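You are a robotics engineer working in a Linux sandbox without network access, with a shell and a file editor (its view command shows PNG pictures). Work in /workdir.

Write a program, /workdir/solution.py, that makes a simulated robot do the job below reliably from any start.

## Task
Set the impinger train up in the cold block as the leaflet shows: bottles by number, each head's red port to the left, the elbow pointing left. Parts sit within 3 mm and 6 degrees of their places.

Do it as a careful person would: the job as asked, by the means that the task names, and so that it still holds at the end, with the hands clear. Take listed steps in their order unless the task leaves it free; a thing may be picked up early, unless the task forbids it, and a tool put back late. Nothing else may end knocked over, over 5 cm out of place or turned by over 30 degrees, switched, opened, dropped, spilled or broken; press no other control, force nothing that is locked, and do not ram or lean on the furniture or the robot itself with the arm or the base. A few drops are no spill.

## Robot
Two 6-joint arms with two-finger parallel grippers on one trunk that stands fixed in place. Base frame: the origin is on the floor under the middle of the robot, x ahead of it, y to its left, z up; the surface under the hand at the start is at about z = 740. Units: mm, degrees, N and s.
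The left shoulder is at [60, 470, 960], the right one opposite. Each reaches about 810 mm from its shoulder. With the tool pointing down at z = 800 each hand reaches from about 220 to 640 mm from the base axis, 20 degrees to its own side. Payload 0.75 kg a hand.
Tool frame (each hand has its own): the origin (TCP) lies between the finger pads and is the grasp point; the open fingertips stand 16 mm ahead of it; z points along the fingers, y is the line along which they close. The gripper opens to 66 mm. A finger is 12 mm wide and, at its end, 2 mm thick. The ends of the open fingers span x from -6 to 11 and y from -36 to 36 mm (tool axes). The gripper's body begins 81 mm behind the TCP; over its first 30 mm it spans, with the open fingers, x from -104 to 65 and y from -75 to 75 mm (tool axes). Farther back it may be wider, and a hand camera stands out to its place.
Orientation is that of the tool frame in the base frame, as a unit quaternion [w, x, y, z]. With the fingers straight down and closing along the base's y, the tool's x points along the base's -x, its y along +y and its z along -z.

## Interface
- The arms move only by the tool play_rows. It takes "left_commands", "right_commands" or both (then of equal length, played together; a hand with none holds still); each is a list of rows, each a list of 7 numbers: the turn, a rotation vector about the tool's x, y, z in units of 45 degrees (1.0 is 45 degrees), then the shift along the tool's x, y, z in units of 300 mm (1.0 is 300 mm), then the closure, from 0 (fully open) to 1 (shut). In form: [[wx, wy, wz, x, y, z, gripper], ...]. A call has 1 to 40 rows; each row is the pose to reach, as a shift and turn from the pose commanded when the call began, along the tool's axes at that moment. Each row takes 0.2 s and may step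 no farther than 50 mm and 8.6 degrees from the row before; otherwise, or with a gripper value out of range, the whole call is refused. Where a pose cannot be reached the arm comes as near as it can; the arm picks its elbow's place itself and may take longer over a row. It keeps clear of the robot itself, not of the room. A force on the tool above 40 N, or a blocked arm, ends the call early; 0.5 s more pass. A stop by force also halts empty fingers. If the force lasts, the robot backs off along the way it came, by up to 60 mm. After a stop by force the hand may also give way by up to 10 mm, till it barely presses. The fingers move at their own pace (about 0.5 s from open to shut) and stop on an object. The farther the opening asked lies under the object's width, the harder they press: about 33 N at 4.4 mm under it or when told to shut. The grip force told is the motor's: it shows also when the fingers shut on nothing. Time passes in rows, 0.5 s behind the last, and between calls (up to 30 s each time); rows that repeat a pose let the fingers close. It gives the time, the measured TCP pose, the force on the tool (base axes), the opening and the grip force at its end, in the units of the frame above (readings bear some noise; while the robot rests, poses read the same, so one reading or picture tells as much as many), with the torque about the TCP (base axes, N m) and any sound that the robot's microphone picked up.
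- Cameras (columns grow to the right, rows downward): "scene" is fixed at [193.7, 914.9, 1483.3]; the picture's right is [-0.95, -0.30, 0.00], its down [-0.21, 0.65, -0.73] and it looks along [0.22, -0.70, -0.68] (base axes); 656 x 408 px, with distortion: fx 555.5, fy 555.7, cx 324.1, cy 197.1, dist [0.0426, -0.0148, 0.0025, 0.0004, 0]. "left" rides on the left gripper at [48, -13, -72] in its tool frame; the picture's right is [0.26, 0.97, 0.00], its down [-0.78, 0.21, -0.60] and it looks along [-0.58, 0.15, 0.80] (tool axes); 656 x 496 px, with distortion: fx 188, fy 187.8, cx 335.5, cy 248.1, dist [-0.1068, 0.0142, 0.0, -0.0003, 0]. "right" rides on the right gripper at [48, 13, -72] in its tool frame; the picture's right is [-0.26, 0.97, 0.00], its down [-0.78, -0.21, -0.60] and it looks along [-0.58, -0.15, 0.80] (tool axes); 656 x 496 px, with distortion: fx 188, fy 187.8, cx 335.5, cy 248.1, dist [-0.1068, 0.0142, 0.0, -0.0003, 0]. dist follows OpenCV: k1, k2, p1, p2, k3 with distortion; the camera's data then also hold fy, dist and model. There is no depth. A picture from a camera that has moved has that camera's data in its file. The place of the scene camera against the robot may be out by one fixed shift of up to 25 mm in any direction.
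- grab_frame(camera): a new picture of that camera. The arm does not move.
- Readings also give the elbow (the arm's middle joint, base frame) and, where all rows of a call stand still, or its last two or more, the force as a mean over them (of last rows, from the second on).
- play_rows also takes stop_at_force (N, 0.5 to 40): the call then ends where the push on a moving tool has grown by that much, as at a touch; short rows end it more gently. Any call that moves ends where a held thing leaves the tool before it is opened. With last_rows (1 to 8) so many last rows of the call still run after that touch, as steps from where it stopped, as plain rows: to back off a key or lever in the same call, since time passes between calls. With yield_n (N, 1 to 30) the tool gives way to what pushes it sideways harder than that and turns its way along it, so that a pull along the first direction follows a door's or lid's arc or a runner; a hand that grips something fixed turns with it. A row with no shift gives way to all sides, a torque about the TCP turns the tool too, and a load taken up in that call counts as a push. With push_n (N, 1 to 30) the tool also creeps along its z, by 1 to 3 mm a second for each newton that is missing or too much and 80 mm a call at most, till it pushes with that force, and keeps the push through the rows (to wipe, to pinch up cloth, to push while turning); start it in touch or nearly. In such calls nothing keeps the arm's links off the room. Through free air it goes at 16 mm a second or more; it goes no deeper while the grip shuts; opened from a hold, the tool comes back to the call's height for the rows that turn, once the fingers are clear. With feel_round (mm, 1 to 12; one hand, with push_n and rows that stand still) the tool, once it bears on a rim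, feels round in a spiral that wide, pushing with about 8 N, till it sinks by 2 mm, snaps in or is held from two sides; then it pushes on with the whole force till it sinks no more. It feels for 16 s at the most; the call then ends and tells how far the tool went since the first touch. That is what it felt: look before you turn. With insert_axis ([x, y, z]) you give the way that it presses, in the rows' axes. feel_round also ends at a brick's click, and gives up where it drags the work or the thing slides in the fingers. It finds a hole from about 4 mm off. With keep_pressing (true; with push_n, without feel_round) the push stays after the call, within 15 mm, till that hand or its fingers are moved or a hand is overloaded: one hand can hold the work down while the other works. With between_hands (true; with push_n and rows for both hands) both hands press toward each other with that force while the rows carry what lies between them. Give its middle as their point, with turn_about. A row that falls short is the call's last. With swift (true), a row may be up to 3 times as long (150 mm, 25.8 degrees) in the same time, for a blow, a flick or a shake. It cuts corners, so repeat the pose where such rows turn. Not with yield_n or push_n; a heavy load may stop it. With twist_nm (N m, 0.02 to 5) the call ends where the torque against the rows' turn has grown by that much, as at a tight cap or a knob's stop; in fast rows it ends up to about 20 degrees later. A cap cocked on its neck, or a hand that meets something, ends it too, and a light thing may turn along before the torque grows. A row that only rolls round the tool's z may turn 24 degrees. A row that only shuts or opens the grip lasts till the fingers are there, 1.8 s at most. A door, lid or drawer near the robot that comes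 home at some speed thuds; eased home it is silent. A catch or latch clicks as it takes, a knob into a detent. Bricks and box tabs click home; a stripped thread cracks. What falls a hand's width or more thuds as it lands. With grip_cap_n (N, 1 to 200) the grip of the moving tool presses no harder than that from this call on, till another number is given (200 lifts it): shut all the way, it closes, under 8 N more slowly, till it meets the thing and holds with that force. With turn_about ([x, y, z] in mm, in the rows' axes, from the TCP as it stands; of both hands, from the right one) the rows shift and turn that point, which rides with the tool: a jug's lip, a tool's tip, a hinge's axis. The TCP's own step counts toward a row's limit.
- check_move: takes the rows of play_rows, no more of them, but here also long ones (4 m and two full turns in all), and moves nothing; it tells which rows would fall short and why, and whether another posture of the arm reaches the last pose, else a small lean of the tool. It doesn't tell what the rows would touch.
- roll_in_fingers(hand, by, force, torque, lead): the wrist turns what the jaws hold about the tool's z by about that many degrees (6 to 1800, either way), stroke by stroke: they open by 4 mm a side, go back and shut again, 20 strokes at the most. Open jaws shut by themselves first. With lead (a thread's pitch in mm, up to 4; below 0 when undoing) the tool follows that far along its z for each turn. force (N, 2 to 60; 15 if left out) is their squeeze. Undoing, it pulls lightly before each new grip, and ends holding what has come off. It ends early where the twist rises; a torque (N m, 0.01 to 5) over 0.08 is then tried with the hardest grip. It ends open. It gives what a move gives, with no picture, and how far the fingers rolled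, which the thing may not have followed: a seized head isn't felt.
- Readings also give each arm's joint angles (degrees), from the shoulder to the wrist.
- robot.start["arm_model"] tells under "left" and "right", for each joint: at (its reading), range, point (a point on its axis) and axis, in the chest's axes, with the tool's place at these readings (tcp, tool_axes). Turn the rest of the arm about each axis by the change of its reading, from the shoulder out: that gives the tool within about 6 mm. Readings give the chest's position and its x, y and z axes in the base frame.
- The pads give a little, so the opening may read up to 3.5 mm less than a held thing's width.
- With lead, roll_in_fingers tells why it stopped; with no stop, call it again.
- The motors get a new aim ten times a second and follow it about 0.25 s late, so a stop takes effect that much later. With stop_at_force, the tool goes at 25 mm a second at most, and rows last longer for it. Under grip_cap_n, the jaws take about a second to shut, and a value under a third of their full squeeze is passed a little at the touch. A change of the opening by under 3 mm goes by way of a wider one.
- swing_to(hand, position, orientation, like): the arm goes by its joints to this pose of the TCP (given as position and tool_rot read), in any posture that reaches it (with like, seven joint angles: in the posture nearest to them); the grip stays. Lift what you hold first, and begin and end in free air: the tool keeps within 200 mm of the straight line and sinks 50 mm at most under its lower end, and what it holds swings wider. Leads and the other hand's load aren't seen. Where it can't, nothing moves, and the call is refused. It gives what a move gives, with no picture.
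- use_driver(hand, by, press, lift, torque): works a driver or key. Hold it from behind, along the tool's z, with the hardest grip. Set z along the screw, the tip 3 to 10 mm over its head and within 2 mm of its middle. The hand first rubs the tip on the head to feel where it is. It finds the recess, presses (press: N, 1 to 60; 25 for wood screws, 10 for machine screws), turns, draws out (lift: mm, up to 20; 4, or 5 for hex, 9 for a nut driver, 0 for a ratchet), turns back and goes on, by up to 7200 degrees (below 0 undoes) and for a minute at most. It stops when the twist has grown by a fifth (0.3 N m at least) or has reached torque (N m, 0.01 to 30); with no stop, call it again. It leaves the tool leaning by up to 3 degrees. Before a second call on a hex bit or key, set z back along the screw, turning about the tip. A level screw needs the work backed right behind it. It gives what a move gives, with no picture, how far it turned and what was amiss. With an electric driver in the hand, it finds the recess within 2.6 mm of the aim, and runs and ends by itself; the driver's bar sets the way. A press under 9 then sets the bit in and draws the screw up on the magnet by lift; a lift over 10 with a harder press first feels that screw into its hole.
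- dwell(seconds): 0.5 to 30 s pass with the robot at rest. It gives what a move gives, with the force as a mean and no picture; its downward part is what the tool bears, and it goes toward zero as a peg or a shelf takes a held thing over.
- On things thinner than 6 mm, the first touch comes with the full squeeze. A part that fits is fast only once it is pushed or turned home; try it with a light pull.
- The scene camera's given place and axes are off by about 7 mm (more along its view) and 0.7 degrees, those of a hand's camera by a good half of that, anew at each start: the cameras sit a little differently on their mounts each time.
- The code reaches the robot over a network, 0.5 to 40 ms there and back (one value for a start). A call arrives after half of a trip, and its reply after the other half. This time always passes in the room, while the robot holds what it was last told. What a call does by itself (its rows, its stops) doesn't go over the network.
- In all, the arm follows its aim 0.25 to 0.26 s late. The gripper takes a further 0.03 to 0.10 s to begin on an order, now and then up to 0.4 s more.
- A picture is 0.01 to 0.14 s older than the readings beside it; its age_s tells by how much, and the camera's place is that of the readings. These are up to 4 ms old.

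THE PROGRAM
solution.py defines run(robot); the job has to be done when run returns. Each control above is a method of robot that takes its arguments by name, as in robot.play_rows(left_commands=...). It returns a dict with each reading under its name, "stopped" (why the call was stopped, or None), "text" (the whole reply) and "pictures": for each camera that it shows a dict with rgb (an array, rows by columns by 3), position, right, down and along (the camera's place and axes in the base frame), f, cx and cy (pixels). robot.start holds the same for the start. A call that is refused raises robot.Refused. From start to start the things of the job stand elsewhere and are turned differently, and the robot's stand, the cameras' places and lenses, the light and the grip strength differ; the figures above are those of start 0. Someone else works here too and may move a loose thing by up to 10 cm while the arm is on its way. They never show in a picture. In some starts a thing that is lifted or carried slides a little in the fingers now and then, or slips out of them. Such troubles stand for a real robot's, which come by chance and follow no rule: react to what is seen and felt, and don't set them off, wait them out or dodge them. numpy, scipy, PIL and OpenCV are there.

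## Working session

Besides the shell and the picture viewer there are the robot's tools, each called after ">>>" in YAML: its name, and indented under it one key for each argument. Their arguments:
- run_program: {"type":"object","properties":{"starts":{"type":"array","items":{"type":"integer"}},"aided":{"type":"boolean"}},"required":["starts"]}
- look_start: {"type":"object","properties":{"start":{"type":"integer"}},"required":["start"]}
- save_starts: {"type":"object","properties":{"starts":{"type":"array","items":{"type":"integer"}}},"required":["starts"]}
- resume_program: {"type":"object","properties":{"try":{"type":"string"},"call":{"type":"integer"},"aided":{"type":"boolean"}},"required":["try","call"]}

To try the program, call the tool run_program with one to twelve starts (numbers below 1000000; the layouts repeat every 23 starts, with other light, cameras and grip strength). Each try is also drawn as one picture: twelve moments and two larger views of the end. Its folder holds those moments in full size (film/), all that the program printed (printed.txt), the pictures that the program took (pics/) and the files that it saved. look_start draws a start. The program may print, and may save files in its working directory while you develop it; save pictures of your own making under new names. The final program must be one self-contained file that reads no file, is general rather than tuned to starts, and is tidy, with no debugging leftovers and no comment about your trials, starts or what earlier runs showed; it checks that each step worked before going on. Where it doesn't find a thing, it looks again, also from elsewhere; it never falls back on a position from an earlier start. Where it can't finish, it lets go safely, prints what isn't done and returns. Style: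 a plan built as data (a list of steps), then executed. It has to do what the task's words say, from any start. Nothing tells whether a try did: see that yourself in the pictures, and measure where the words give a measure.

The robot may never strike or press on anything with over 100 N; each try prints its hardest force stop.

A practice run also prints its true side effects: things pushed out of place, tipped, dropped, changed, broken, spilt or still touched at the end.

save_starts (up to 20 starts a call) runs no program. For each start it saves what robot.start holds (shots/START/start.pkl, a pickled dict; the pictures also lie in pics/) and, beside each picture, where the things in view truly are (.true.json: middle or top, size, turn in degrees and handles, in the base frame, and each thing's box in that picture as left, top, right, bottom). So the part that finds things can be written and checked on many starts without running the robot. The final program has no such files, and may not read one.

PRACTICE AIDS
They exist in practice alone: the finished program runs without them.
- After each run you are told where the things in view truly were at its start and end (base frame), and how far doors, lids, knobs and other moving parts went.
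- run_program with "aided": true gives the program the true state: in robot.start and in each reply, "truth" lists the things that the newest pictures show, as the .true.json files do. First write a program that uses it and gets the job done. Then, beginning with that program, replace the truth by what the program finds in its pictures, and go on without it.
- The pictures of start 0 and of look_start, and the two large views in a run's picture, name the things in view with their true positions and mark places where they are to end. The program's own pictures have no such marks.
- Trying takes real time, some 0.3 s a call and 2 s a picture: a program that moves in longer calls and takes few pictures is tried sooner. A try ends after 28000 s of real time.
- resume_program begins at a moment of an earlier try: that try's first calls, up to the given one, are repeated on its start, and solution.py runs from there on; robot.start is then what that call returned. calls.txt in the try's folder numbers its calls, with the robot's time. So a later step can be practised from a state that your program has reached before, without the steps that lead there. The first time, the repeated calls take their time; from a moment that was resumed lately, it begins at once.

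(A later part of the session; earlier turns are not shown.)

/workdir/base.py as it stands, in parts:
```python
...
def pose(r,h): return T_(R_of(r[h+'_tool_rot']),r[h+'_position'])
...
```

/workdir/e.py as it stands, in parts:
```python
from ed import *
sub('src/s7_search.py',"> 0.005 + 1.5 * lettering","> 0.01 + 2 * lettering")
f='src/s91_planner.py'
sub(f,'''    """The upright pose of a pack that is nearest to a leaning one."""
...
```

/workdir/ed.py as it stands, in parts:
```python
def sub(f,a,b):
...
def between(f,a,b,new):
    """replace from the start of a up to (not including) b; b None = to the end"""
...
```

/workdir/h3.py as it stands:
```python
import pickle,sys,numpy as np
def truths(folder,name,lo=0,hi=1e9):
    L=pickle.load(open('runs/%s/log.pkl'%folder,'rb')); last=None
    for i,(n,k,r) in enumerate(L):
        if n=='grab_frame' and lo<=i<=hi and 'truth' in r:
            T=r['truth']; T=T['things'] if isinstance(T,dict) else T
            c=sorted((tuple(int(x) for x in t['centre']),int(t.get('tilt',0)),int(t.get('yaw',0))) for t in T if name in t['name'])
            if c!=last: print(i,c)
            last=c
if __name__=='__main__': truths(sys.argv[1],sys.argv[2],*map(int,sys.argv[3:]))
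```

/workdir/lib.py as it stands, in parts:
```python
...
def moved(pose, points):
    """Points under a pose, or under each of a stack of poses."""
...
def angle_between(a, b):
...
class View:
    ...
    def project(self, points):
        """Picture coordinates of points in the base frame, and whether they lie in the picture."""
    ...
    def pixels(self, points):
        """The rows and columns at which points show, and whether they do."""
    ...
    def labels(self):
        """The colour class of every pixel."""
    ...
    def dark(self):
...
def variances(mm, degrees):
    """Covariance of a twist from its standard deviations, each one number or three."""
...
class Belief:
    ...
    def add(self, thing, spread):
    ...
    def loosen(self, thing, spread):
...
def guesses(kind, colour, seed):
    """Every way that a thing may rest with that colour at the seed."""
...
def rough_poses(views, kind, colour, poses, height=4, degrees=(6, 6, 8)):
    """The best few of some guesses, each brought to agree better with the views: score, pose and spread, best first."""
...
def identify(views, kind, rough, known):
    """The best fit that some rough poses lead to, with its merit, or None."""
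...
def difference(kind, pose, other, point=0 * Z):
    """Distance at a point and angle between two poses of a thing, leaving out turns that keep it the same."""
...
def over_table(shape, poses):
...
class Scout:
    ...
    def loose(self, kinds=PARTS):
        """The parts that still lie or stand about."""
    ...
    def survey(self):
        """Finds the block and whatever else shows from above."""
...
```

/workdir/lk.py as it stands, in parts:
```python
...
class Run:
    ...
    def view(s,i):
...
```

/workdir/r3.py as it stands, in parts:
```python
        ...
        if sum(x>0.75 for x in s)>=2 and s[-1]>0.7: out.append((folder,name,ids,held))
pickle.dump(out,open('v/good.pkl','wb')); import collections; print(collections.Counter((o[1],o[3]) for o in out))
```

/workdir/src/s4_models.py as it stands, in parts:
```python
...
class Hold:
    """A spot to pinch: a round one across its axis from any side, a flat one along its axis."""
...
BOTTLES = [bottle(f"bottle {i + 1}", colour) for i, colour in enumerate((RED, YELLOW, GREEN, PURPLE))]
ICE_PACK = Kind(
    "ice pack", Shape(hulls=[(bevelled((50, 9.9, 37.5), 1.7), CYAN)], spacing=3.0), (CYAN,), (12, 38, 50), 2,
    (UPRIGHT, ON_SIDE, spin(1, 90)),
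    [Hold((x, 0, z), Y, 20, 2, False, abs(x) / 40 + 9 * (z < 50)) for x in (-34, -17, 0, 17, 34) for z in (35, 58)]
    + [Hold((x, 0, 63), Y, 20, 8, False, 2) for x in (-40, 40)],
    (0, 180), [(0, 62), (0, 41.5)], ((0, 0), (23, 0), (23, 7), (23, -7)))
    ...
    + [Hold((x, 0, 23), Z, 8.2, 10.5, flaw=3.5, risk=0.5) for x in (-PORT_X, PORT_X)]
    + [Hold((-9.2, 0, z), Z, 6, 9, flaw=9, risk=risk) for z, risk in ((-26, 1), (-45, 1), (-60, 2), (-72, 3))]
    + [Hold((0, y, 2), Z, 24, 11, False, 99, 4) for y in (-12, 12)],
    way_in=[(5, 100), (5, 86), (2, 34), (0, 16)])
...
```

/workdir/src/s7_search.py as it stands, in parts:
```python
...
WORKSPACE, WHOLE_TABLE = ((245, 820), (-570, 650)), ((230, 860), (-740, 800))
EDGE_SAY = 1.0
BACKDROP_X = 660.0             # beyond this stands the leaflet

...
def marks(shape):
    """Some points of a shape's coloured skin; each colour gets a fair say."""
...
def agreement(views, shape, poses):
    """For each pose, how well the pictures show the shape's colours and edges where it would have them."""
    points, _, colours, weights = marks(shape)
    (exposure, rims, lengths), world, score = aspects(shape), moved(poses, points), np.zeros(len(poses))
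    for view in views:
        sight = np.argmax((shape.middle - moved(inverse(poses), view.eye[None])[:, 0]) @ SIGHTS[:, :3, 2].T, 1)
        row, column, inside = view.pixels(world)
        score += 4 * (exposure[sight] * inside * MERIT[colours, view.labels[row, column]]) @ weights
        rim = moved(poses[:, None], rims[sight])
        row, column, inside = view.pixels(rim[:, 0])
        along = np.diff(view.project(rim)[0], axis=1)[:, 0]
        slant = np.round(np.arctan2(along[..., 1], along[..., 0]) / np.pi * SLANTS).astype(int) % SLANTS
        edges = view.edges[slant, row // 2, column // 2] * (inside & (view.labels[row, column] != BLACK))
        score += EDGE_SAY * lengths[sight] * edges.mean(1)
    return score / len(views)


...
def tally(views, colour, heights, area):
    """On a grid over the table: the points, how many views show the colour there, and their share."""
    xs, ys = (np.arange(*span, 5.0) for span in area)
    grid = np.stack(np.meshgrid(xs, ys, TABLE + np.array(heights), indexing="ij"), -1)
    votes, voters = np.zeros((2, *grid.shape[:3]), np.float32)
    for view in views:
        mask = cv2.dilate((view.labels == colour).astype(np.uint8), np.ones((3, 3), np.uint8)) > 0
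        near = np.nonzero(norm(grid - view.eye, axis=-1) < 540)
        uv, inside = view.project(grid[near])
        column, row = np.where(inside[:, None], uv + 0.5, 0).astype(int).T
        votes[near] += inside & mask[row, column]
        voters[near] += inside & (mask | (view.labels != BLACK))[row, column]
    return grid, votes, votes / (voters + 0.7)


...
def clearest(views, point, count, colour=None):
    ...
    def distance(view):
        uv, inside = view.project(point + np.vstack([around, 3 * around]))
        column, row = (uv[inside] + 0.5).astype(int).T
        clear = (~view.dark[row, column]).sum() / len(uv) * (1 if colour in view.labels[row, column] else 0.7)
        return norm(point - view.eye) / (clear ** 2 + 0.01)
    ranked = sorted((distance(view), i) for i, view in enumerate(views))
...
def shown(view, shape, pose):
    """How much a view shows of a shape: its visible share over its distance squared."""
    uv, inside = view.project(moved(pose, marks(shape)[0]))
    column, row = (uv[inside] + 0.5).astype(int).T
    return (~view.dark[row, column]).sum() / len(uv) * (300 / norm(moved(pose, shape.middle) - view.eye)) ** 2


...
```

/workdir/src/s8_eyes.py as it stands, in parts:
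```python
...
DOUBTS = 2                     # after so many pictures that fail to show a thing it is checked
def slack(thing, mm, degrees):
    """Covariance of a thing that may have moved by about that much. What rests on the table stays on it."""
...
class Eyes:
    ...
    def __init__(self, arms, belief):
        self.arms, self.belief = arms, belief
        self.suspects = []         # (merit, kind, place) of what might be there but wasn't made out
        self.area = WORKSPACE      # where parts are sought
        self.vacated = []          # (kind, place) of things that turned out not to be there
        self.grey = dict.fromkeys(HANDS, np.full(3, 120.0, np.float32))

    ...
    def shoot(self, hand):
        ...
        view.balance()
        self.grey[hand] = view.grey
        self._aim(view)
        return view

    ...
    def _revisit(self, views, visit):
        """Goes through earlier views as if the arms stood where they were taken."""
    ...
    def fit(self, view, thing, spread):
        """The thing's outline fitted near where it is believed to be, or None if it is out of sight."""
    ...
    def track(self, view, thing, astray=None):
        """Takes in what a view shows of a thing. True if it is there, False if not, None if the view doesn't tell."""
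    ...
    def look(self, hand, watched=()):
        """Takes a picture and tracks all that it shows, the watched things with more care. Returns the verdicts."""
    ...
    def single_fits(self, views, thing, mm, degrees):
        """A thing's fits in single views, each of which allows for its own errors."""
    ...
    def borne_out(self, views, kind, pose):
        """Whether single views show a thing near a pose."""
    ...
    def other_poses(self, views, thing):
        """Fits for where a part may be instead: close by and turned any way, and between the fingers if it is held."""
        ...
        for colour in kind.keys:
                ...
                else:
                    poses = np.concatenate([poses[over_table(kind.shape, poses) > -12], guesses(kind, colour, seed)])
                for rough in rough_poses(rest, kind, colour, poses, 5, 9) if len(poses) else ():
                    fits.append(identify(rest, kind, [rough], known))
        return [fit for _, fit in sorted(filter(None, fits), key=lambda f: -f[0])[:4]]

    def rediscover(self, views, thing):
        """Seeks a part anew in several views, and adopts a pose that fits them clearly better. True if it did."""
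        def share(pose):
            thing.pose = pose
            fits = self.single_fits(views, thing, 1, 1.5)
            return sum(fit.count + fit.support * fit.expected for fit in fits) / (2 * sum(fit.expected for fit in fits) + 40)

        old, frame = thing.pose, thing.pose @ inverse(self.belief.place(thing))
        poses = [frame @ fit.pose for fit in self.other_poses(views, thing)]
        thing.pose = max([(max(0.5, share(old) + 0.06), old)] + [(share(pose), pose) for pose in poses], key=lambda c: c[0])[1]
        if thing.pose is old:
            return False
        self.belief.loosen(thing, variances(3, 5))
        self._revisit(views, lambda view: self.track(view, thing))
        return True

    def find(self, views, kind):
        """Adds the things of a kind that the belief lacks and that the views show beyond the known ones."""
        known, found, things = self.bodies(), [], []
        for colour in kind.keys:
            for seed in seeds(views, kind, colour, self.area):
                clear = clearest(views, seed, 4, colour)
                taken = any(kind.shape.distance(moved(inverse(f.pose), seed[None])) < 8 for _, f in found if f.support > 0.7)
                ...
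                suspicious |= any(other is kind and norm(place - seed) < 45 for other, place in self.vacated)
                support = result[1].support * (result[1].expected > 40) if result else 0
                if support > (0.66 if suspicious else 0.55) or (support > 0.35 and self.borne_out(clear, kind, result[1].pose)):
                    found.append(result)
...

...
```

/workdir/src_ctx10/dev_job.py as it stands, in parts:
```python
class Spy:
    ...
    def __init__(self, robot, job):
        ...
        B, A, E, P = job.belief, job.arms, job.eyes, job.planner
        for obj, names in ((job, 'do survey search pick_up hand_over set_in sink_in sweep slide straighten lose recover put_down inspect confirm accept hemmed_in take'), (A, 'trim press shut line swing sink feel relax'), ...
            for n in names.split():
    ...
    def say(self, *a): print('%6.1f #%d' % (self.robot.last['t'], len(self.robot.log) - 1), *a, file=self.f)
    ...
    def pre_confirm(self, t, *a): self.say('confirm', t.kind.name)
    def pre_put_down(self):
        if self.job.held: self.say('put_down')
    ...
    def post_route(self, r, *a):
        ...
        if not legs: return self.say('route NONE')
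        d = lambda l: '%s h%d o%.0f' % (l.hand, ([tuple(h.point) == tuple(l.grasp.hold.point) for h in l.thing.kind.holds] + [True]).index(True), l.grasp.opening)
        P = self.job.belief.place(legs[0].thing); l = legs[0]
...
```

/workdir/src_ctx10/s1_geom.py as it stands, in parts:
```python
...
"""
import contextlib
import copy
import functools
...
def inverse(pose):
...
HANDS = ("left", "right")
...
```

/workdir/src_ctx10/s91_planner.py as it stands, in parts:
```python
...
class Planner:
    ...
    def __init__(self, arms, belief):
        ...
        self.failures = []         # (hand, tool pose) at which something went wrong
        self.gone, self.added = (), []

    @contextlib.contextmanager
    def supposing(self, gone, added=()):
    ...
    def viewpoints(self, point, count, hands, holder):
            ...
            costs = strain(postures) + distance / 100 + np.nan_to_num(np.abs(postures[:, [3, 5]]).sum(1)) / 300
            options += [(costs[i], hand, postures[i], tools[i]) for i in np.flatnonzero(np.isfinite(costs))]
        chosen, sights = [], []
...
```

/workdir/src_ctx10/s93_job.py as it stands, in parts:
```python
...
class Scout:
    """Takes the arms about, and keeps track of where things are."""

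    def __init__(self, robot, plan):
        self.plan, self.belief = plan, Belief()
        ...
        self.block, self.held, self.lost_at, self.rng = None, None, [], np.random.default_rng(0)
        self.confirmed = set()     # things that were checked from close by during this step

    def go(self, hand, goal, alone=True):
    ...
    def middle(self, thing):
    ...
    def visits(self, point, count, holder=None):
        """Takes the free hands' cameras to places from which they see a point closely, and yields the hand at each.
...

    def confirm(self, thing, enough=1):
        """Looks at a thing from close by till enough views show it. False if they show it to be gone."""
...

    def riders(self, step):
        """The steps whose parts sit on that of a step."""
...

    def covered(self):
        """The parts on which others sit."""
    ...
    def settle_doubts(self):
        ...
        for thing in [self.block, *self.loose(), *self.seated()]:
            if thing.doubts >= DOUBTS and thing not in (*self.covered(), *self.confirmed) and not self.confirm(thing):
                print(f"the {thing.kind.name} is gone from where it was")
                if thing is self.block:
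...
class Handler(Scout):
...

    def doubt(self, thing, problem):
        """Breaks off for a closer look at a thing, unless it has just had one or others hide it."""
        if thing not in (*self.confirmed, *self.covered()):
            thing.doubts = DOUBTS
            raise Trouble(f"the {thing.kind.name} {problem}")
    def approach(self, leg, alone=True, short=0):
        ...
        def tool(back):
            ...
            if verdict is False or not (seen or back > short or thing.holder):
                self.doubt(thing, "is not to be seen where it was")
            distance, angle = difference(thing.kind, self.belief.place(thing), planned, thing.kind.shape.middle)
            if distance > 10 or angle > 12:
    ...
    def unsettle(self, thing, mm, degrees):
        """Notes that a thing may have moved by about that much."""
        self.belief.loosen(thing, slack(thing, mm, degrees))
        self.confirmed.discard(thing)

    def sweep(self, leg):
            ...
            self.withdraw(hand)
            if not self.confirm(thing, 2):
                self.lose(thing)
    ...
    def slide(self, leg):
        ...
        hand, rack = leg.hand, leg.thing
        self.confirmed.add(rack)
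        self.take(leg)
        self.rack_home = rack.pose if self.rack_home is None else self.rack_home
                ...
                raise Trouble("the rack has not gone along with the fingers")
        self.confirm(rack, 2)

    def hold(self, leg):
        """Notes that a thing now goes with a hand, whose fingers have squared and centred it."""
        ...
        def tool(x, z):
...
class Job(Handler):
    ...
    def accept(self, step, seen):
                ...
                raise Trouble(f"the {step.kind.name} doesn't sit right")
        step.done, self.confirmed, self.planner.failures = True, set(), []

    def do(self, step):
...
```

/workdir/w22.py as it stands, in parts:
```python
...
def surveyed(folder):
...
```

```bash
cd /workdir && export OMP_NUM_THREADS=1 && python - <<'E'
from ed import *
sub('src/s1_geom.py',"import contextlib\n","import collections\nimport contextlib\n")
f='src/s93_job.py'
sub(f,"        self.confirmed = set()     # things that were checked from close by during this step\n","        self.checks = collections.Counter()        # how often each thing was checked from close by in this step\n")
sub(f,'''    """Takes the arms about, and keeps track of where things are."""
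''','''    """Takes the arms about, and keeps track of where things are."""
    PATIENCE = 2                   # the most checks that a thing gets in one step while nothing moves it
''')
between(f,'    def confirm(','    def riders(','''    def confirm(self, thing, enough=2):
        """Looks at a thing from close by till enough views show it. False if they show it to be gone."""
        verdicts, views = [], []
        for hand in self.visits(self.middle(thing), enough + 2, thing.holder):
            verdicts.append(self.eyes.look(hand, [thing])[thing])
            views.append(self.eyes.latest)
            if verdicts.count(True) >= enough + verdicts.count(False):
                break
        self.checks[thing] += 1
        there = self.eyes.rediscover(views, thing) or verdicts.count(False) < max(1, 2 * verdicts.count(True))
        thing.doubts = 0 if there else thing.doubts
        return there

''')
sub(f,"            if thing.doubts >= DOUBTS and thing not in (*self.covered(), *self.confirmed) and not self.confirm(thing):\n",
"""            doubtful = thing.doubts >= DOUBTS and self.checks[thing] < self.PATIENCE and thing not in self.covered()
            if doubtful and not self.confirm(thing):
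""")
sub(f,'''    def doubt(self, thing, problem):
        """Breaks off for a closer look at a thing, unless it has just had one or others hide it."""
        if thing not in (*self.confirmed, *self.covered()):
''','''    def doubt(self, thing, problem, checks=1):
        """Breaks off for a closer look at a thing, unless it has just had that many or others hide it."""
        if self.checks[thing] < checks and thing not in self.covered():
''')
sub(f,'''                self.doubt(thing, "is not to be seen where it was")
            distance''','''                self.planner.failures += [(hand, tool(0))] * self.checks[thing]
                self.doubt(thing, "is not to be seen where it was", 1 if seen else self.PATIENCE)
            distance''')
sub(f,'''        self.belief.loosen(thing, slack(thing, mm, degrees))
        self.confirmed.discard(thing)''','''        self.belief.loosen(thing, slack(thing, mm, degrees))
        del self.checks[thing]''')
sub(f,"        self.confirmed.add(rack)\n","        self.checks[rack] = self.PATIENCE\n")
sub(f,"        self.confirmed.discard(thing)\n","        del self.checks[thing]\n")
sub(f,"        step.done, self.confirmed, self.planner.failures = True, set(), []\n","        step.done, self.planner.failures = True, []\n        self.checks.clear()\n")
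s=open(f).read(); s=s.replace("self.confirm(thing, 2)","self.confirm(thing)").replace("self.confirm(rack, 2)","self.confirm(rack)"); open(f,'w').write(s)
f='src/s8_eyes.py'
sub(f,"        self.grey = dict.fromkeys(HANDS","        self.latest = None         # the newest view\n        self.grey = dict.fromkeys(HANDS")
sub(f,"        self.grey[hand] = view.grey\n","        self.grey[hand], self.latest = view.grey, view\n")
between(f,"    def rediscover(","    def find(self",'''    def rediscover(self, views, thing):
        """Seeks a part anew in several views, and adopts a pose that fits them clearly better. True if it did."""
        def share(pose):
            thing.pose = pose
            fits = self.single_fits(views, thing, 1, 1.5)
            return sum(fit.count + fit.support * fit.expected for fit in fits) / (2 * sum(fit.expected for fit in fits) + 40)

        old, place = thing.pose, self.belief.place(thing)
        bar = max(0.55, share(old) + 0.06)
        if bar > 0.86 or len(views) < 2 or not thing.kind.holds:
            return False
        reversible = thing.kind in (ICE_PACK, *BOTTLES)
        poses = [old @ inverse(place) @ fit.pose for fit in self.other_poses(views, thing)
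                 if not reversible or fit.pose[:3, 2] @ place[:3, 2] > -0.3]
        thing.pose = max([(bar, old)] + [(share(pose), pose) for pose in poses], key=lambda c: c[0])[1]
        if thing.pose is old:
            return False
        self.belief.loosen(thing, variances(3, 5))
        self._revisit(views, lambda view: self.track(view, thing))
        return True

''')
sub(f,'''                else:
                    poses = np.concatenate([poses[over_table(kind.shape, poses) > -12], guesses(kind, colour, seed)])
                for rough in rough_poses(rest, kind, colour, poses, 5, 9) if len(poses) else ():
                    fits.append(identify(rest, kind, [rough], known))
''','''                else:
                    poses = np.concatenate([poses[over_table(kind.shape, poses) > -12], guesses(kind, colour, seed)])
                roughs = rough_poses(rest, kind, colour, poses, 6, 9) if len(poses) else []
                fits += [identify(rest, kind, [rough], known) for rough in roughs]
''')
f='src/s91_planner.py'
sub(f,"        self.gone, self.added = (), []\n\n","        self.gone, self.added, self.rng = (), [], np.random.default_rng(0)\n\n")
sub(f,"            options += [(costs[i], hand, postures[i], tools[i])","            costs += self.rng.uniform(0, 0.5, len(costs))\n            options += [(costs[i], hand, postures[i], tools[i])")
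sub('src/s4_models.py',"""    + [Hold((-9.2, 0, z), Z, 6, 9, flaw=9, risk=risk) for z, risk in ((-26, 1), (-45, 1), (-60, 2), (-72, 3))]
""","""    + [Hold((-9.2, 0, z), Z, 6, depth, flaw=9, risk=risk)
       for z, depth, risk in ((-26, 9, 1.8), (-45, 9, 1.8), (-60, 9, 2.5), (-72, 9, 3.5), (-26, 3, 0.8), (-42, 3, 0.8))]
""")
f='src/dev_job.py'
sub(f,"'look track locate shoot find_all'","'look track locate shoot find_all rediscover'")
sub(f,"    def pre_put_down(self):","""    def pre_rediscover(self, views, t): self.was, self.view, self.c0 = t.pose, None, time.process_time()
    def post_rediscover(self, r, views, t):
        if r or time.process_time() - self.c0 > 0.6: self.say('REDISCOVER', r, '%.0f mm %.0f deg' % difference(t.kind, t.pose, self.was, t.kind.shape.middle), '%.1f s' % (time.process_time() - self.c0))
    def pre_put_down(self):""")
sub(f,"[tuple(h.point) == tuple(l.grasp.hold.point) for h in l.thing.kind.holds]","[h is l.grasp.hold for h in l.thing.kind.holds]")
E
python build.py; export A="032_start46 032_start47 032_start48 032_start49 032_start51 032_start53" B="032_start56 032_start57 032_start60 032_start63 032_start64 032_start73" && bash all3.sh
```

```text
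032_start46 28s lack [] board [[562.0, -155.0]] 
032_start47 31s lack ['head*1'] board [[472.0, -173.0]] 
032_start48 39s lack ['head*1'] board [[429.0, -221.0]] 
032_start49 30s lack ['bridge*1', 'head*1'] board [[474.0, -180.0]] 
032_start51 35s lack ['ice pack*1'] board [[478.0, -225.0]] FALSE ('head', [607.0, -357.0, 791.0])
032_start53 29s lack [] board [[431.0, -170.0]] 
032_start56 40s lack ['bottle 4*1', 'head*1'] board [[402.0, -223.0]] 
032_start57 28s lack [] board [[469.0, -362.0]] 
032_start60 41s lack [] board [[491.0, -401.0]] 
032_start63 25s lack [] board [[474.0, -374.0]] 
032_start64 28s lack [] board [[474.0, -321.0]] 
032_start73 27s lack [] board [[485.0, -271.0]] 
```

```bash
cd /workdir && export OMP_NUM_THREADS=1 && cat w22.py | head -20; cat > r7.py <<'E'
from w22 import *
import lib
folder,name=sys.argv[1:3]
idf=lib.identify; G=[]
def spy(views,kind,rough,known):
    r=idf(views,kind,rough,known)
    if kind.name==name:
        print(np.array([x[0] for x in rough]),r and '%.2f %d/%d %s tilt %.0f'%(r[1].support,r[1].count,r[1].expected,moved(r[1].pose,kind.shape.middle).round(),angle_between(r[1].pose[:3,2],Z)))
        if r: G.append((views,kind,r[1].pose))
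    return r
lib.identify=spy
sd=lib.seeds
def s2(*a):
    r=sd(*a)
    if a[1].name==name: print('seeds',a[2],[x.round().tolist() for x in r])
    return r
lib.seeds=s2
J=surveyed(folder)
try: J.survey()
except SystemExit: pass
print([J.middle(t).round() for t in J.loose() if t.kind.name==name])
E
python r7.py 032_start51 head; python r7.py 032_start49 bridge; python h3.py 032_start49 bridge 0 40 | tail -1;  python h3.py 032_start51 head 0 40 | tail -1
```

```text
from lk import *
import lib
def surveyed(folder):
    R=Replay('runs/'+folder); J=Job(R,build_plan())
    for hand in sorted(HANDS, key=lambda h: -SIDE[h] * J.belief.tool(h)[1, 3]): J.arms.swing(hand, posture(hand, own_side(hand, *PARKED)))
    return J
if __name__=='__main__':
    J=surveyed(sys.argv[1]); old=lib.plate_pose; tr=J.eyes.track
    def pp(views,kind):
        r=old(views,kind); print(kind.name,r[:2,3],twist_in(r,UPRIGHT),{h:J.belief.errors[h][:6].round(1) for h in HANDS}); return r
    def track(v,t,*a):
        r=tr(v,t,*a); f=J.eyes.last_fit
        if t.kind in (BOARD,RACK,BLOCK) and f: print('  ',t.kind.name,v.hand,r,'%.2f/%d'%(f.support,f.expected),end=';')
        return r
    lib.plate_pose=pp; J.eyes.track=track; J.survey(); print({h:J.belief.errors[h][:6].round(1) for h in HANDS})
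seeds 6 [[380.0, 130.0, 759.0], [625.0, -360.0, 780.0], [415.0, -15.0, 762.0], [770.0, 125.0, 799.0], [280.0, -170.0, 763.0], [785.0, -50.0, 870.0], [350.0, 145.0, 766.0], [745.0, 10.0, 779.0], [790.0, 200.0, 793.0], [585.0, -40.0, 773.0], [495.0, -570.0, 870.0], [765.0, -45.0, 870.0], [380.0, -545.0, 870.0]]
[0.31 0.29 0.28 0.28 0.27 0.27] None
[ 0.02  0.02 -0.   -0.01 -0.01 -0.01] 0.64 53/482 [ 607. -357.  791.] tilt 147
[0.8  0.78 0.54 0.46 0.34 0.27] 0.92 740/794 [420. -67. 759.] tilt 83
[0.19 0.18 0.17 0.17 0.17 0.13] 0.54 393/731 [729. 134. 775.] tilt 129
[0.96 0.42 0.37 0.35 0.31 0.21] 0.88 964/1042 [ 289. -121.  756.] tilt 79
[0.16 0.12 0.11 0.11 0.09 0.07] 0.13 316/932 [739. -87. 758.] tilt 77
[0.07 0.06 0.04 0.04 0.03 0.02] 0.33 18/81 [390. 175. 757.] tilt 83
[0.31 0.29 0.27 0.26 0.22 0.19] 0.24 310/1041 [779.  46. 768.] tilt 77
[0.24 0.23 0.23 0.22 0.22 0.21] 0.44 316/721 [773. 208. 846.] tilt 145
[0.22 0.15 0.13 0.1  0.07 0.06] 0.97 204/213 [566. -87. 758.] tilt 83
[-0.03 -0.04 -0.05 -0.05 -0.06 -0.06] None
[0.17 0.17 0.13 0.12 0.11 0.04] 0.19 381/875 [705. -68. 756.] tilt 82
[-0.1  -0.11 -0.12 -0.12 -0.13 -0.13] None
seeds 11 [[735.0, -30.0, 795.0], [795.0, -35.0, 755.0], [750.0, 50.0, 770.0], [400.0, 155.0, 771.0], [775.0, 65.0, 755.0], [390.0, -25.0, 768.0], [455.0, 115.0, 772.0], [520.0, 75.0, 766.0], [360.0, 135.0, 750.0], [815.0, 95.0, 748.0], [805.0, 120.0, 760.0], [800.0, 40.0, 749.0], [765.0, 95.0, 778.0], [760.0, 120.0, 789.0], [305.0, -165.0, 769.0]]
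[0.43 0.42 0.35 0.34 0.26 0.2 ] 0.30 354/977 [783. -43. 836.] tilt 144
[0.32 0.31 0.31 0.29 0.24 0.24] 0.13 232/1014 [833. -11. 792.] tilt 150
[0.44 0.38 0.35 0.34 0.33 0.31] 0.43 520/994 [731.   8. 757.] tilt 86
[0.25 0.22 0.22 0.21 0.21 0.21] 0.27 53/196 [445. 143. 762.] tilt 77
[0.12 0.11 0.1  0.08 0.06 0.06] 0.46 390/879 [742.  27. 798.] tilt 147
[0.22 0.21 0.2  0.2  0.2  0.19] 0.71 32/45 [489.  87. 763.] tilt 78
[0.17 0.17 0.16 0.15 0.15 0.15] 0.39 66/168 [555.  64. 769.] tilt 83
[0.25 0.18 0.17 0.16 0.15 0.15] 0.11 53/427 [362. 159. 793.] tilt 140
[ 0.16  0.13  0.09  0.02  0.02 -0.01] 0.40 383/906 [824.  64. 786.] tilt 149
[0.19 0.18 0.17 0.15 0.13 0.12] 0.37 297/798 [798. 145. 817.] tilt 152
[0.15 0.11 0.11 0.08 0.05 0.04] 0.21 237/845 [789.  10. 783.] tilt 142
[0.21 0.19 0.17 0.15 0.15 0.14] 0.55 401/873 [767.  72. 823.] tilt 149
[0.29 0.25 0.2  0.19 0.15 0.14] 0.38 371/843 [743. 161. 772.] tilt 89
[array([420., -67., 758.]), array([ 289., -121.,  755.]), array([565., -87., 760.]), array([ 607., -357.,  791.])]
seeds 8 [[525.0, -165.0, 773.0], [385.0, -335.0, 781.0], [710.0, -235.0, 772.0], [755.0, 200.0, 785.0], [755.0, 80.0, 769.0]]
[0.38 0.36 0.35 0.34 0.25 0.25] 0.24 106/441 [ 513. -175.  749.] tilt 90
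[ 0.73  0.06  0.05 -0.07 -0.11 -0.24] 0.97 498/511 [ 385. -335.  765.] tilt 0
[ 0.69  0.21  0.02  0.01 -0.07 -0.16] 0.86 544/635 [ 709. -232.  761.] tilt 1
[-0.38 -0.52 -0.53 -0.55 -0.63 -0.67] None
[-0.4  -0.41 -0.45 -0.45 -0.47 -0.47] None
[array([ 384., -335.,  764.]), array([ 709., -232.,  761.])]
4 [((390, -327, 765), 0, -150), ((518, -149, 773), 0, -30), ((713, -221, 765), 0, -5)]
25 [((288, -118, 756), 79, 6), ((418, -63, 758), 83, -158), ((561, -80, 761), 88, -60), ((609, -63, 758), 83, 130)]
```

```bash
cd /workdir && export OMP_NUM_THREADS=1 && python - <<'E'
from ed import *
sub('src/s8_eyes.py',"                support = result[1].support * (result[1].expected > 40) if result else 0\n","                fit = result and result[1]\n                support = min(fit.support, 3 * fit.count / fit.expected) if fit and fit.expected > 40 else 0\n")
sub('src/s8_eyes.py',"(support > 0.35 and self.borne_out(clear, kind, result[1].pose))","(support > 0.35 and self.borne_out(clear, kind, fit.pose))")
E
awk '/===== bridge from head 1/{f=1} /===== bridge from head 3/{f=0} f' runs/032_start48/diary.txt | cut -c1-200 | head -90; sed -n 95,217p src/s6_arms.py
```

```text
 898.1 #462 ===== bridge from head 1 to head 2 cpu 134
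 898.1 #462 confirm elbow
 909.4 #465   look elbw:NO0.00/76(0.0,0.0)
 920.1 #468   look colk:0.90/31(0.3,0.0) elbw:NO0.00/63(0.0,0.0)
 925.6 #470   look brie:NO0.06/103(0.0,0.0) elbw:NO0.00/33(0.0,0.0)
 925.6 #470 LOSE elbow
 925.6 #470 search ['elbow']
 951.8 #478 lacking []
 951.8 #478 route 4.7 right h0 o26 [ 541. -347.  742.] tilt 1 pitch 61 skew 0 [ 0.  0. 55.]
 962.2 #481   look brie:1.00/191(0.8,0.6)
 967.9 #484   trim 2 [-2.9 -0.3 -2.3] -> [-1.   0.6 -0.7] 1.5 deg across 1.0
 967.9 #485   look brie:0.98/183(0.4,0.1)
 971.3 #487   trim 1 [-2.7  0.7 -2.4] -> [-0.6 -0.2  0.4] 0.9 deg across 0.8
 973.7 #488   shut 11.5 10.7
 975.4 #490   look *brie:0.96/146(2.7,1.2)
 975.4 #490 route 2.3 right h0 o26
 989.0 #493   look *brie:0.87/150(0.1,0.2) colk:?1.00/15(0.0,0.0) head:0.81/129(0.3,0.3) head:0.73/107(0.3,0.2)
 990.6 #494   trim 0 [-0.1  1.3  0.5] -> [-0.1  1.3  0.5] 0.4 deg across 1.3
 990.6 #495   look *brie:0.86/142(0.0,0.1) colk:?1.00/15(0.0,0.0) head:0.81/106(0.4,0.2) head:0.67/148(0.2,0.1)
 990.6 #495   push_home pitch 60 q [ 63.  57.  40. -18.  23. -31.]
 998.8 #499   trim 4 [ 0.7 -0.8 -1.3] -> [0.4 0.8 3.5] 1.0 deg across 0.5
1000.3 #500     sink [ -0.4  -0.1 -12.6   0.9  -0.7   0.2] F [-0.5, -1.0, 4.4] 
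1000.3 #500 TROUBLE in do the bridge didn't go in
1001.2 #501     line [  0.9   1.4 -11.6   0.7  -0.4  -0.2] F [3.9, 9.7, -1.7] 
1002.6 #502     line [  2.1   0.7 -30.6   0.7  -0.4  -0.5] F [0.2, 1.7, -2.3] 
1004.5 #503   shut 0 10.6
1004.5 #504   look *brie:0.86/147(0.0,0.2) colk:?1.00/15(0.0,0.0)
1004.5 #504 ===== bridge from head 1 to head 2 cpu 139
1004.5 #504 route 4.2 right h0 o26
1006.5 #506   look *brie:0.87/151(0.0,0.0) colk:?1.00/15(0.0,0.0) head:0.80/154(0.1,0.2) head:0.71/130(0.1,0.2)
1013.7 #510   trim 3 [-0.7  1.3 -2.7] -> [-0.2  1.6  4.5] 0.8 deg across 1.3
1013.7 #511   look *brie:0.86/143(0.1,0.1) colk:?1.00/15(0.0,0.0) head:0.80/99(0.3,0.2) head:0.73/143(0.2,0.1)
1013.7 #511   push_home pitch 60 q [ 63.  58.  40. -18.  24. -31.]
1023.8 #516   trim 5 [ 0.8 -0.5  2.6] -> [-0.3 -0.1  0.5] 1.0 deg across 0.4
1025.4 #517     sink [ -1.1  -1.4 -12.5   0.9  -1.1  -0.2] F [-3.0, -7.9, 5.2] 
1025.4 #517 TROUBLE in do the bridge didn't go in
1026.5 #518     line [ -0.1   1.7 -12.3   0.5  -0.5  -0.1] F [2.0, 5.0, -2.0] 
1027.7 #519     line [ -0.1   1.1 -29.7   0.6  -0.4  -0.2] F [0.0, 0.1, -2.5] 
1029.6 #520   shut 0 10.6
1029.6 #521   look *brie:0.89/150(0.1,0.2) colk:?1.00/15(0.0,0.0)
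1029.6 #521 ===== bridge from head 1 to head 2 cpu 140
1029.6 #521 route 6.1 right h0 o26
1031.5 #523   look *brie:0.89/150(0.0,0.1) colk:?1.00/15(0.0,0.0) head:0.79/152(0.2,0.2) head:0.68/136(0.2,0.2)
1038.7 #527   trim 3 [-1.4  0.1 -7.9] -> [-0.8  0.2  2.1] 0.4 deg across 0.9
1038.7 #528   look *brie:0.86/140(0.0,0.1) colk:?0.93/15(0.0,0.0) head:0.80/114(0.2,0.2) head:0.71/146(0.2,0.1)
1038.7 #528   push_home pitch 60 q [ 63.  58.  39. -18.  24. -31.]
1042.9 #530   trim 2 [-0.  -2.   0.6] -> [-0.5  0.1 -1.4] 0.7 deg across 0.5
1044.5 #531     sink [ -1.3   0.6 -11.4   0.9  -0.5  -0.1] F [-0.5, -2.2, 4.4] 
1048.6 #532     feel [-4.1 -0.2  0.4 -0.1  0.3 -0.2] F [-1.1, -2.8, 2.2] 
1048.6 #532        ['the right tool went since the first touch: [1.9, -0.3, -11.4]', 'stopped in row 5 (right hand): it sank and bears again, or is held from two sides; the commanded pose is now the m
1048.6 #532 swing right
1049.4 #533     swing [-4.4 -0.   0.2 -0.1  0.4 -0.2] F [-0.1, -1.5, 0.4] 
1050.3 #534     line [-3.1  1.3  0.4 -0.1  0.3  0.2] F [4.4, 7.2, 0.6] 
1053.2 #536     press 4 [-4.3  2.4  0.7 -0.1  0.4  0.7] F [-0.7, -0.3, 0.4] 
1053.2 #537   look *brie:0.87/144(0.4,1.0) colk:?1.00/17(0.0,0.0) head:0.95/78(1.7,2.5) head:?0.65/129(0.0,0.0)
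1056.8 #539     line [ 30.   47.8 -27.5   0.2   0.1   0.7] F [1.6, 5.8, -1.1] 
1056.8 #540   look colk:0.96/27(0.9,0.2) brie:0.98/193(3.8,1.9)
1056.8 #540   SEAT [ 0.6 -0.1  0.8] 0.9 deg
1056.8 #540 ===== bridge from head 2 to head 3 cpu 142
1056.8 #540 route 1.2 right h0 o26 [ 576. -222.  749.] tilt 0 pitch 47 skew 0 [ 0.  0. 55.]
1064.0 #542   look colk:0.92/60(1.2,0.1) brie:0.98/103(0.2,0.0)
1067.6 #544   trim 1 [-1.3  0.1  1.1] -> [ 0.1 -0.1  1.3] 0.7 deg across 0.3
1067.6 #545   look colk:0.65/46(0.5,0.0) brie:0.98/101(0.1,0.1)
1071.0 #547   trim 1 [-1.6  0.3  0.2] -> [-0.8  0.6  0.8] 0.7 deg across 1.1
1073.2 #548   shut 11.5 10.5
1074.9 #550   look *brie:0.83/111(2.9,1.7) colk:0.93/134(0.6,0.1)
1074.9 #550 route 0.4 right h0 o26
1080.3 #552   look *brie:0.83/71(0.3,0.3) colk:1.00/29(0.7,0.1) head:0.75/106(0.2,0.1) head:0.80/53(0.4,0.6)
1085.9 #555   trim 2 [1.5 1.1 3.5] -> [0.8 0.6 2.9] 0.3 deg across 0.7
1085.9 #556   look *brie:0.82/88(0.2,0.4) colk:?1.00/24(0.0,0.0) head:0.72/133(0.2,0.1) head:0.86/59(0.2,0.3)
1085.9 #556   push_home pitch 47 q [ 54.  48.  51.  25.  39. -52.]
1092.1 #559   trim 3 [ 1.7 -0.9  1.5] -> [ 0.3 -0.4  1.8] 0.6 deg across 0.5
1093.6 #560     sink [ -0.6  -1.  -12.5   0.7  -0.2   0. ] F [-3.5, -4.9, 6.8] 
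1093.6 #560 TROUBLE in do the bridge didn't go in
1094.6 #561     line [  1.1   0.4 -13.3   0.8  -0.3  -0.2] F [5.4, 8.0, -1.0] 
1095.7 #562     line [  1.7   0.1 -32.4   0.7  -0.4  -0.2] F [-0.2, 0.2, -2.2] 
1097.7 #563   shut 0 10.5
1097.7 #564   look *brie:0.81/77(0.1,0.2) colk:1.00/28(0.4,0.1)
1097.7 #564 ===== bridge from head 2 to head 3 cpu 145
1097.7 #564 route 2.4 right h0 o26
1099.8 #566   look *brie:0.82/77(0.1,0.2) colk:1.00/27(0.3,0.0) head:0.76/130(0.1,0.2) head:0.82/65(0.2,0.2)
1101.3 #567   trim 0 [ 0.1  0.9 -2.5] -> [ 0.1  0.9 -2.5] 0.3 deg across 1.1
1101.3 #568   look *brie:0.77/78(0.2,0.3) colk:1.00/27(0.2,0.1) head:0.75/144(0.1,0.1) head:0.86/65(0.2,0.2)
1101.3 #568   push_home pitch 47 q [ 53.  48.  51.  25.  39. -52.]
1109.5 #572   trim 4 [ 1.  -1.1 -4.3] -> [0.1 0.8 2.7] 0.8 deg across 0.6
1111.1 #573     sink [ -0.7  -1.  -12.7   0.4  -0.4  -0.2] F [-1.5, -3.2, 5.6] 
1111.1 #573 TROUBLE in do the bridge didn't go in
1112.0 #574     line [  1.    1.4 -13.2   0.6  -0.2  -0.6] F [5.3, 7.4, -1.1] 
1113.2 #575     line [  0.4   0.3 -33.6   0.7   0.1  -0.9] F [0.7, -0.4, -2.3] 
1115.1 #576   shut 0 10.5
        closures += closures[-1:] * rest
        path += path[-1:] * (len(closures) + 1 - len(path))
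        for first in range(0, len(closures), 40):
            poses = tool_pose(hand, np.array(path[first:first + 41]))
            twists = [twist_of(t) for t in inverse(poses[0]) @ poses[1:]]
            rows = [[*(t[3:] / 45).tolist(), *(t[:3] / 300).tolist(), float(c)] for t, c in zip(twists, closures[first:])]
            reply = self._send(hand, rows)
            if reply["stopped"] or "out of reach" in reply["text"]:
                raise Trouble(f"the {hand} arm stopped: {reply['stopped'] or 'out of reach'}")
            self.command[hand] = path[first + len(rows)] if known else None

    def travel(self, hand, postures, step=40.0, rest=2):
        """Goes through postures in free air, easing off at each."""
        commands, last = [], self.belief.reading[hand]
        for q in postures:
            commands += [q - SAG + FRICTION * np.tanh((q - last) / 2)] * 2
            last = q
        self.play(hand, commands, step, rest)

    def line(self, hand, pose, step=10.0):
        """Takes the tool straight to a pose."""
        self._commanded(hand)
        start = self.belief.tool(hand)
        twist = twist_of(inverse(start) @ pose)
        count = int(norm(twist[:3]) / step) + 1
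        qs = self.belief.posture(hand, np.array([start @ pose_of(twist * k / count) for k in range(1, count + 1)]))
        if joint_room(qs).min() < -2:
            raise Trouble(f"the {hand} arm can't go straight there")
        lead = FRICTION * np.tanh(np.diff(np.vstack([self.belief.reading[hand], qs]), axis=0) * count / 0.3)
        self.play(hand, qs - SAG + lead, rest=1)

    def _slope(self, hand, focus):
        return self.belief.jacobian(hand, moved(self.belief.tool(hand), focus))

    def miss(self, hand, pose, focus):
        """Shift of the focus (a point in the tool's frame) and turn that are still lacking."""
        tool = self.belief.tool(hand)
        return np.r_[moved(pose, focus) - moved(tool, focus), twist_of(pose @ inverse(tool))[3:]]

    def trim(self, hand, pose, focus, mm, degrees, tries, sway=0.5):
        """Nudges the joints till the focus is within mm (across, in height) of where the pose has it.

        The height counts along the way that the shoulder sinks. The wrist does it alone where it can,
        and a fading sway frees it from its friction. Later tries ask for less. Returns how far it is off across.
        """
        weights = np.diag(1 / np.repeat([*mm, degrees], (2, 1, 3)))
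        weights[:2, 2] = self.sinking(hand, focus)[0][:2] / mm[0]
        for left in range(tries, -1, -1):
            miss = weights @ self.miss(hand, pose, focus)
            if not left or max(norm(miss[:2]), abs(miss[2]), norm(miss[3:])) < 1 + 0.13 * max(0, tries - left - 2):
                return norm(miss[:2]) * mm[0]
            slope = weights @ self._slope(hand, focus)
            for joints in (WRIST, WRIST | (np.arange(6) == 1), np.ones(6)):
                change = np.linalg.solve((slope * joints).T @ (slope * joints) + np.diag(NUDGE ** -2), miss @ slope * joints)
                if np.abs(miss - slope @ change).max() < 0.8:
                    break
            aim = self.belief.reading[hand] - SAG + change + FRICTION * np.tanh(change / 0.15) * ~WRIST
            fading = np.outer((1, -0.8, 0.6, -0.45, 0.3, 0), sway * np.sign(change) * WRIST * (np.abs(change) > 0.1))
            self.play(hand, aim + fading, rest=1)

    def sinking(self, hand, focus):
        """How a point in the tool's frame goes, per mm of height lost, when the shoulder alone lowers it."""
        way = self._slope(hand, focus)[:3, 1]
        return way / -way[2], 1 / -way[2]

    def sink(self, hand, focus, depth):
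        """Lowers the tool by the shoulder alone, so that the other joints stay as they were trimmed."""
        turn = np.outer(np.linspace(0, depth * self.sinking(hand, focus)[1], 4) + FRICTION[1], np.arange(6) == 1)
        self.play(hand, self.belief.reading[hand] - SAG + turn, rest=1)

    def press(self, hand, force, focus):
        """Pushes down with about that force at a point in the tool's frame, then takes the strain out of the arm."""
        push = -force * self._slope(hand, focus)[2] / STIFFNESS
        self.play(hand, [self.belief.reading[hand] - SAG + push + FRICTION * np.tanh(push / 0.2)], step=8, rest=2)
        self.play(hand, [self.belief.reading[hand] - SAG])

    def bear_along(self, hand, poses, forces):
        """Takes the tool through poses while it pushes down with about those forces; it makes up for lagging as it goes."""
        lag, last = np.zeros(3), self.belief.reading[hand]
        for pose, force in zip(poses, forces):
            q = self.belief.posture(hand, shift(*lag) @ pose)
            if not joint_room(q) > -2:
                raise Trouble(f"the {hand} arm can't follow")
            push = -force * jacobian(hand, q, pose[:3, 3])[2] / STIFFNESS
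            self.play(hand, [q - SAG + push + FRICTION * np.tanh((q + push - last) / 0.25)], step=8)
            lag[:2] += 0.5 * self.miss(hand, pose, np.zeros(3))[:2]
            last = q + push

    def roll(self, hand, turn):
        """Turns what the fingers hold about the vertical, by the last joint alone."""
        change = turn / self._slope(hand, np.zeros(3))[5, 5]
        command = np.r_[self._commanded(hand)[:5], self.belief.reading[hand][5] + change + FRICTION[5] * np.sign(change)]
        self.play(hand, [command], rest=3)

    def feel(self, hand, force, radius):
        """Lets the hand push down and feel round for a hole."""
        down = -tool_pose(hand, self.belief.reading[hand])[2, :3]
        self._send(hand, [[0.0] * 6 + [self.closure[hand]]] * 5, push_n=force, feel_round=radius, insert_axis=down.tolist())

    def open_to(self, hand, opening):
        closure = float(np.clip(1 - opening / OPENING, 0, 1))
        if abs(closure - self.closure[hand]) > 0.01:
            self.play(hand, [], closures=[closure] * 3)

    def shut(self, hand, width):
        """Closes gently on something that wide, then squeezes."""
        self.play(hand, [], closures=[*np.linspace(self.closure[hand], 1 - max(width - 3, 0) / OPENING, 5)[1:], 1, 1, 1])


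def tool_at(x, y, z, heading, pitch, roll=0):
    """A tool pose: fingers down, pitched outward toward the heading, rolled about themselves."""
    return shift(x, y, z) @ spin(2, heading) @ spin(1, -pitch) @ POINTING_DOWN @ spin(2, roll)


def own_side(hand, x, y, z, heading, pitch, roll=0):
    """A tool pose given for the left hand, mirrored for the right one."""
    side = SIDE[hand]
    return tool_at(x, side * y, z, side * heading, pitch, side * roll)


PARKED, SHOWING = (290, 540, 1080, 0, 10), (400, 60, 1030, -60, 40)
SURVEY = ((330, 60, 990, -45, 20, -30), (480, 90, 980, -35, 30, 25), (290, 270, 980, -20, 8), (400, 280, 985, 0, 0, -120),
          (460, 360, 985, 0, 10, -60), (520, 290, 975, -10, 15, -50), (540, 480, 975, 0, 10, 30), (310, 500, 980, -10, 8, 10))
```

```bash
cd /workdir && export OMP_NUM_THREADS=1 && python - <<'E'
from ed import *
sub('src/s7_search.py',"EDGE_SAY = 1.0\n","")
sub('src/s7_search.py',"score += EDGE_SAY * lengths[sight]","score += lengths[sight]")
sub('src/s7_search.py','''        uv, inside = view.project(grid[near])
        column, row = np.where(inside[:, None], uv + 0.5, 0).astype(int).T
''','''        row, column, inside = view.pixels(grid[near])
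''')
sub('src/s7_search.py','''        uv, inside = view.project(point + np.vstack([around, 3 * around]))
        column, row = (uv[inside] + 0.5).astype(int).T
        clear = (~view.dark[row, column]).sum() / len(uv) * (1 if colour in view.labels[row, column] else 0.7)
''','''        row, column, inside = view.pixels(point + np.vstack([around, 3 * around]))
        clear = (inside & ~view.dark[row, column]).mean() * (1 if colour in view.labels[row, column][inside] else 0.7)
''')
sub('src/s7_search.py','''    uv, inside = view.project(moved(pose, marks(shape)[0]))
    column, row = (uv[inside] + 0.5).astype(int).T
    return (~view.dark[row, column]).sum() / len(uv) * (300''','''    row, column, inside = view.pixels(moved(pose, marks(shape)[0]))
    return (inside & ~view.dark[row, column]).mean() * (300''')
E
awk 'length>124 {print FILENAME":"FNR": "$0}' src/s*.py
```

```text
src/s4_models.py:47:     return Kind(name, shape, (colour,), (25, 40, 55, 65, 75), 1, (UPRIGHT, ON_SIDE), holds, range(0, 360, 15), [(0, 62), (0, 43)])
src/s4_models.py:84:                   + [upright(CAP_HEIGHT, CAP_HEIGHT + height, radius, colour, x) for height, radius in ((11, 4.05), (12, 3.1))
src/s6_arms.py:148:                 change = np.linalg.solve((slope * joints).T @ (slope * joints) + np.diag(NUDGE ** -2), miss @ slope * joints)
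src/s6_arms.py:217:           (460, 360, 985, 0, 10, -60), (520, 290, 975, -10, 15, -50), (540, 480, 975, 0, 10, 30), (310, 500, 980, -10, 8, 10))
src/s7_search.py:201:         uv, inside = view.project(moved(pose, np.stack([x, np.full_like(x, np.sign(facing) * ICE_PACK.shape.high[1]), z], -1)))
src/s8_eyes.py:98:             if other and other.support > max(0.7, fit.support + 0.1) and other.count > max(fit.count, 0 if thing.holder else 35):
src/s8_eyes.py:147:         return sum((fit.support > 0.8 and fit.expected > 40) + (fit.support > 0.95 and fit.expected > 120) for fit in fits) >= 2
src/s8_eyes.py:153:         *area, (low, high) = moved(self.belief.place(thing), kind.shape.middle)[:, None] + np.array([-1, 1]) * (30 + kind.shape.size)
src/s8_eyes.py:171:             return sum(fit.count + fit.support * fit.expected for fit in fits) / (2 * sum(fit.expected for fit in fits) + 40)
src/s8_eyes.py:193:                 taken = any(kind.shape.distance(moved(inverse(f.pose), seed[None])) < 8 for _, f in found if f.support > 0.7)
src/s8_eyes.py:226:                  for found in rough_poses(clearest(views, seed, 8) or views, BLOCK, BLUE, guesses(BLOCK, BLUE, seed), 1, (0.1, 0.1, 10))]
src/s8_eyes.py:239:         ranked = sorted((view for view in views if view is not first), key=lambda view: -shown(view, BLOCK.shape, block.pose))
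src/s90_room.py:109:             margins += list(np.min([skin.gap(finger_bulk(round(hold.width + 3)), poses @ shift(x, 0, 1.5)) for x in (-1.5, 1.5)], 0))
src/s91_planner.py:145:                 leg = self.picks[j] if stage == 0 else Leg(self.thing, self._hand(stage), self.grasps[stage][j], self.grasps[stage][j].pose)
src/s91_planner.py:226:             costs, spares = self._release_costs(hand, kind, seat, release, poses, np.full(len(poses), grasp.hold.width), room)
src/s91_planner.py:234:         costs = [self._release_costs(hand, kind, seat, release, grasps.poses, grasps.widths, room)[0] for release in kind.releases]
src/s91_planner.py:242:         crowding = 8 * np.exp((shape.size - free) / 30) + ((norm((spots - SHOULDER[leg.hand])[:, :2], axis=1) - 410) / 90) ** 2
src/s91_planner.py:247:         low = np.minimum(over_table(PALM[leg.hand], tools) - 8, over_table(finger_bulk(round(grasp.opening)), tools)) + TABLE
src/s91_planner.py:332:             parents = [(leg.grasp.hold, leg.reach) for leg, _ in found[:20]] * 15 or [(holds[i], reaches[i]) for i in roomiest] * 80
src/s91_planner.py:355:         for along_edge, lean, hand, side, turn in itertools.product((0, -20, 20), (0, -15, 15, -30, 30), HANDS, (0, 180), (90, 270)):
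src/s91_planner.py:386:         """The best leg that slides the rack to a pose, with a fingertip in each of two holes, the leading ones if it can."""
src/s91_planner.py:404:         fingers = min(other.gap(finger_bulk(round(taken.hold.width + spare)), taken.pose @ shifts(np.outer((0, -15), Z))).min()
src/s91_planner.py:426:             costs += 0.5 * strain(self.belief.posture(hand, back)) + self._ill_luck(hand, back) + self._ill_luck(hand, tools[hand])
src/s91_planner.py:438:                 gaps += [other.gap(PALM[hand], tools[hand][i:i + 1], COARSE), other.gap(FOREARM, elbows[hand][None], COARSE)]
src/s91_planner.py:464:             picks = {hand: [(leg, cost, to_seat[hand][i]) for leg, cost, i in self.picks(thing, hand, around)] for hand in HANDS}
src/s91_planner.py:509:                           for heading in range(0, 360, 30) for pitch in (10, 25, 40) + (65, 90) * bool(holder) for roll in range(0, 360, 60)])
src/s93_job.py:89:         yield from [seed for merit, kind, seed in sorted(self.eyes.suspects, key=lambda s: -s[0]) if merit > 0.5 and kind in kinds][:3]
src/s93_job.py:234:                 self.arms.bear_along(hand, tools[1:], [6] * len(tools) if lies_flat(thing) else np.minimum(np.linspace(27, 2, len(tools) - 1), 13))
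src/s93_job.py:484:             if RACK.shape.distance(moved(inverse(rack.pose), middles)).min() < 120 and set(blocking) <= set(self.loose()) - set(things):
src/s93_job.py:502:         return [rack for rack in self.eyes.of_kind(RACK) if self.rack_home is not None and norm((rack.pose - self.rack_home)[:3, 3]) > 20]
src/s93_job.py:522:                 if other not in (*things, *self.covered()) and norm(self.middle(other) - np.array(places), axis=1).min() < 170:
src/s93_job.py:560:                 ends = [moved(inverse(step.thing.pose) @ above.thing.pose, np.outer(above.kind.sockets, X)) for above in self.riders(step)]
```

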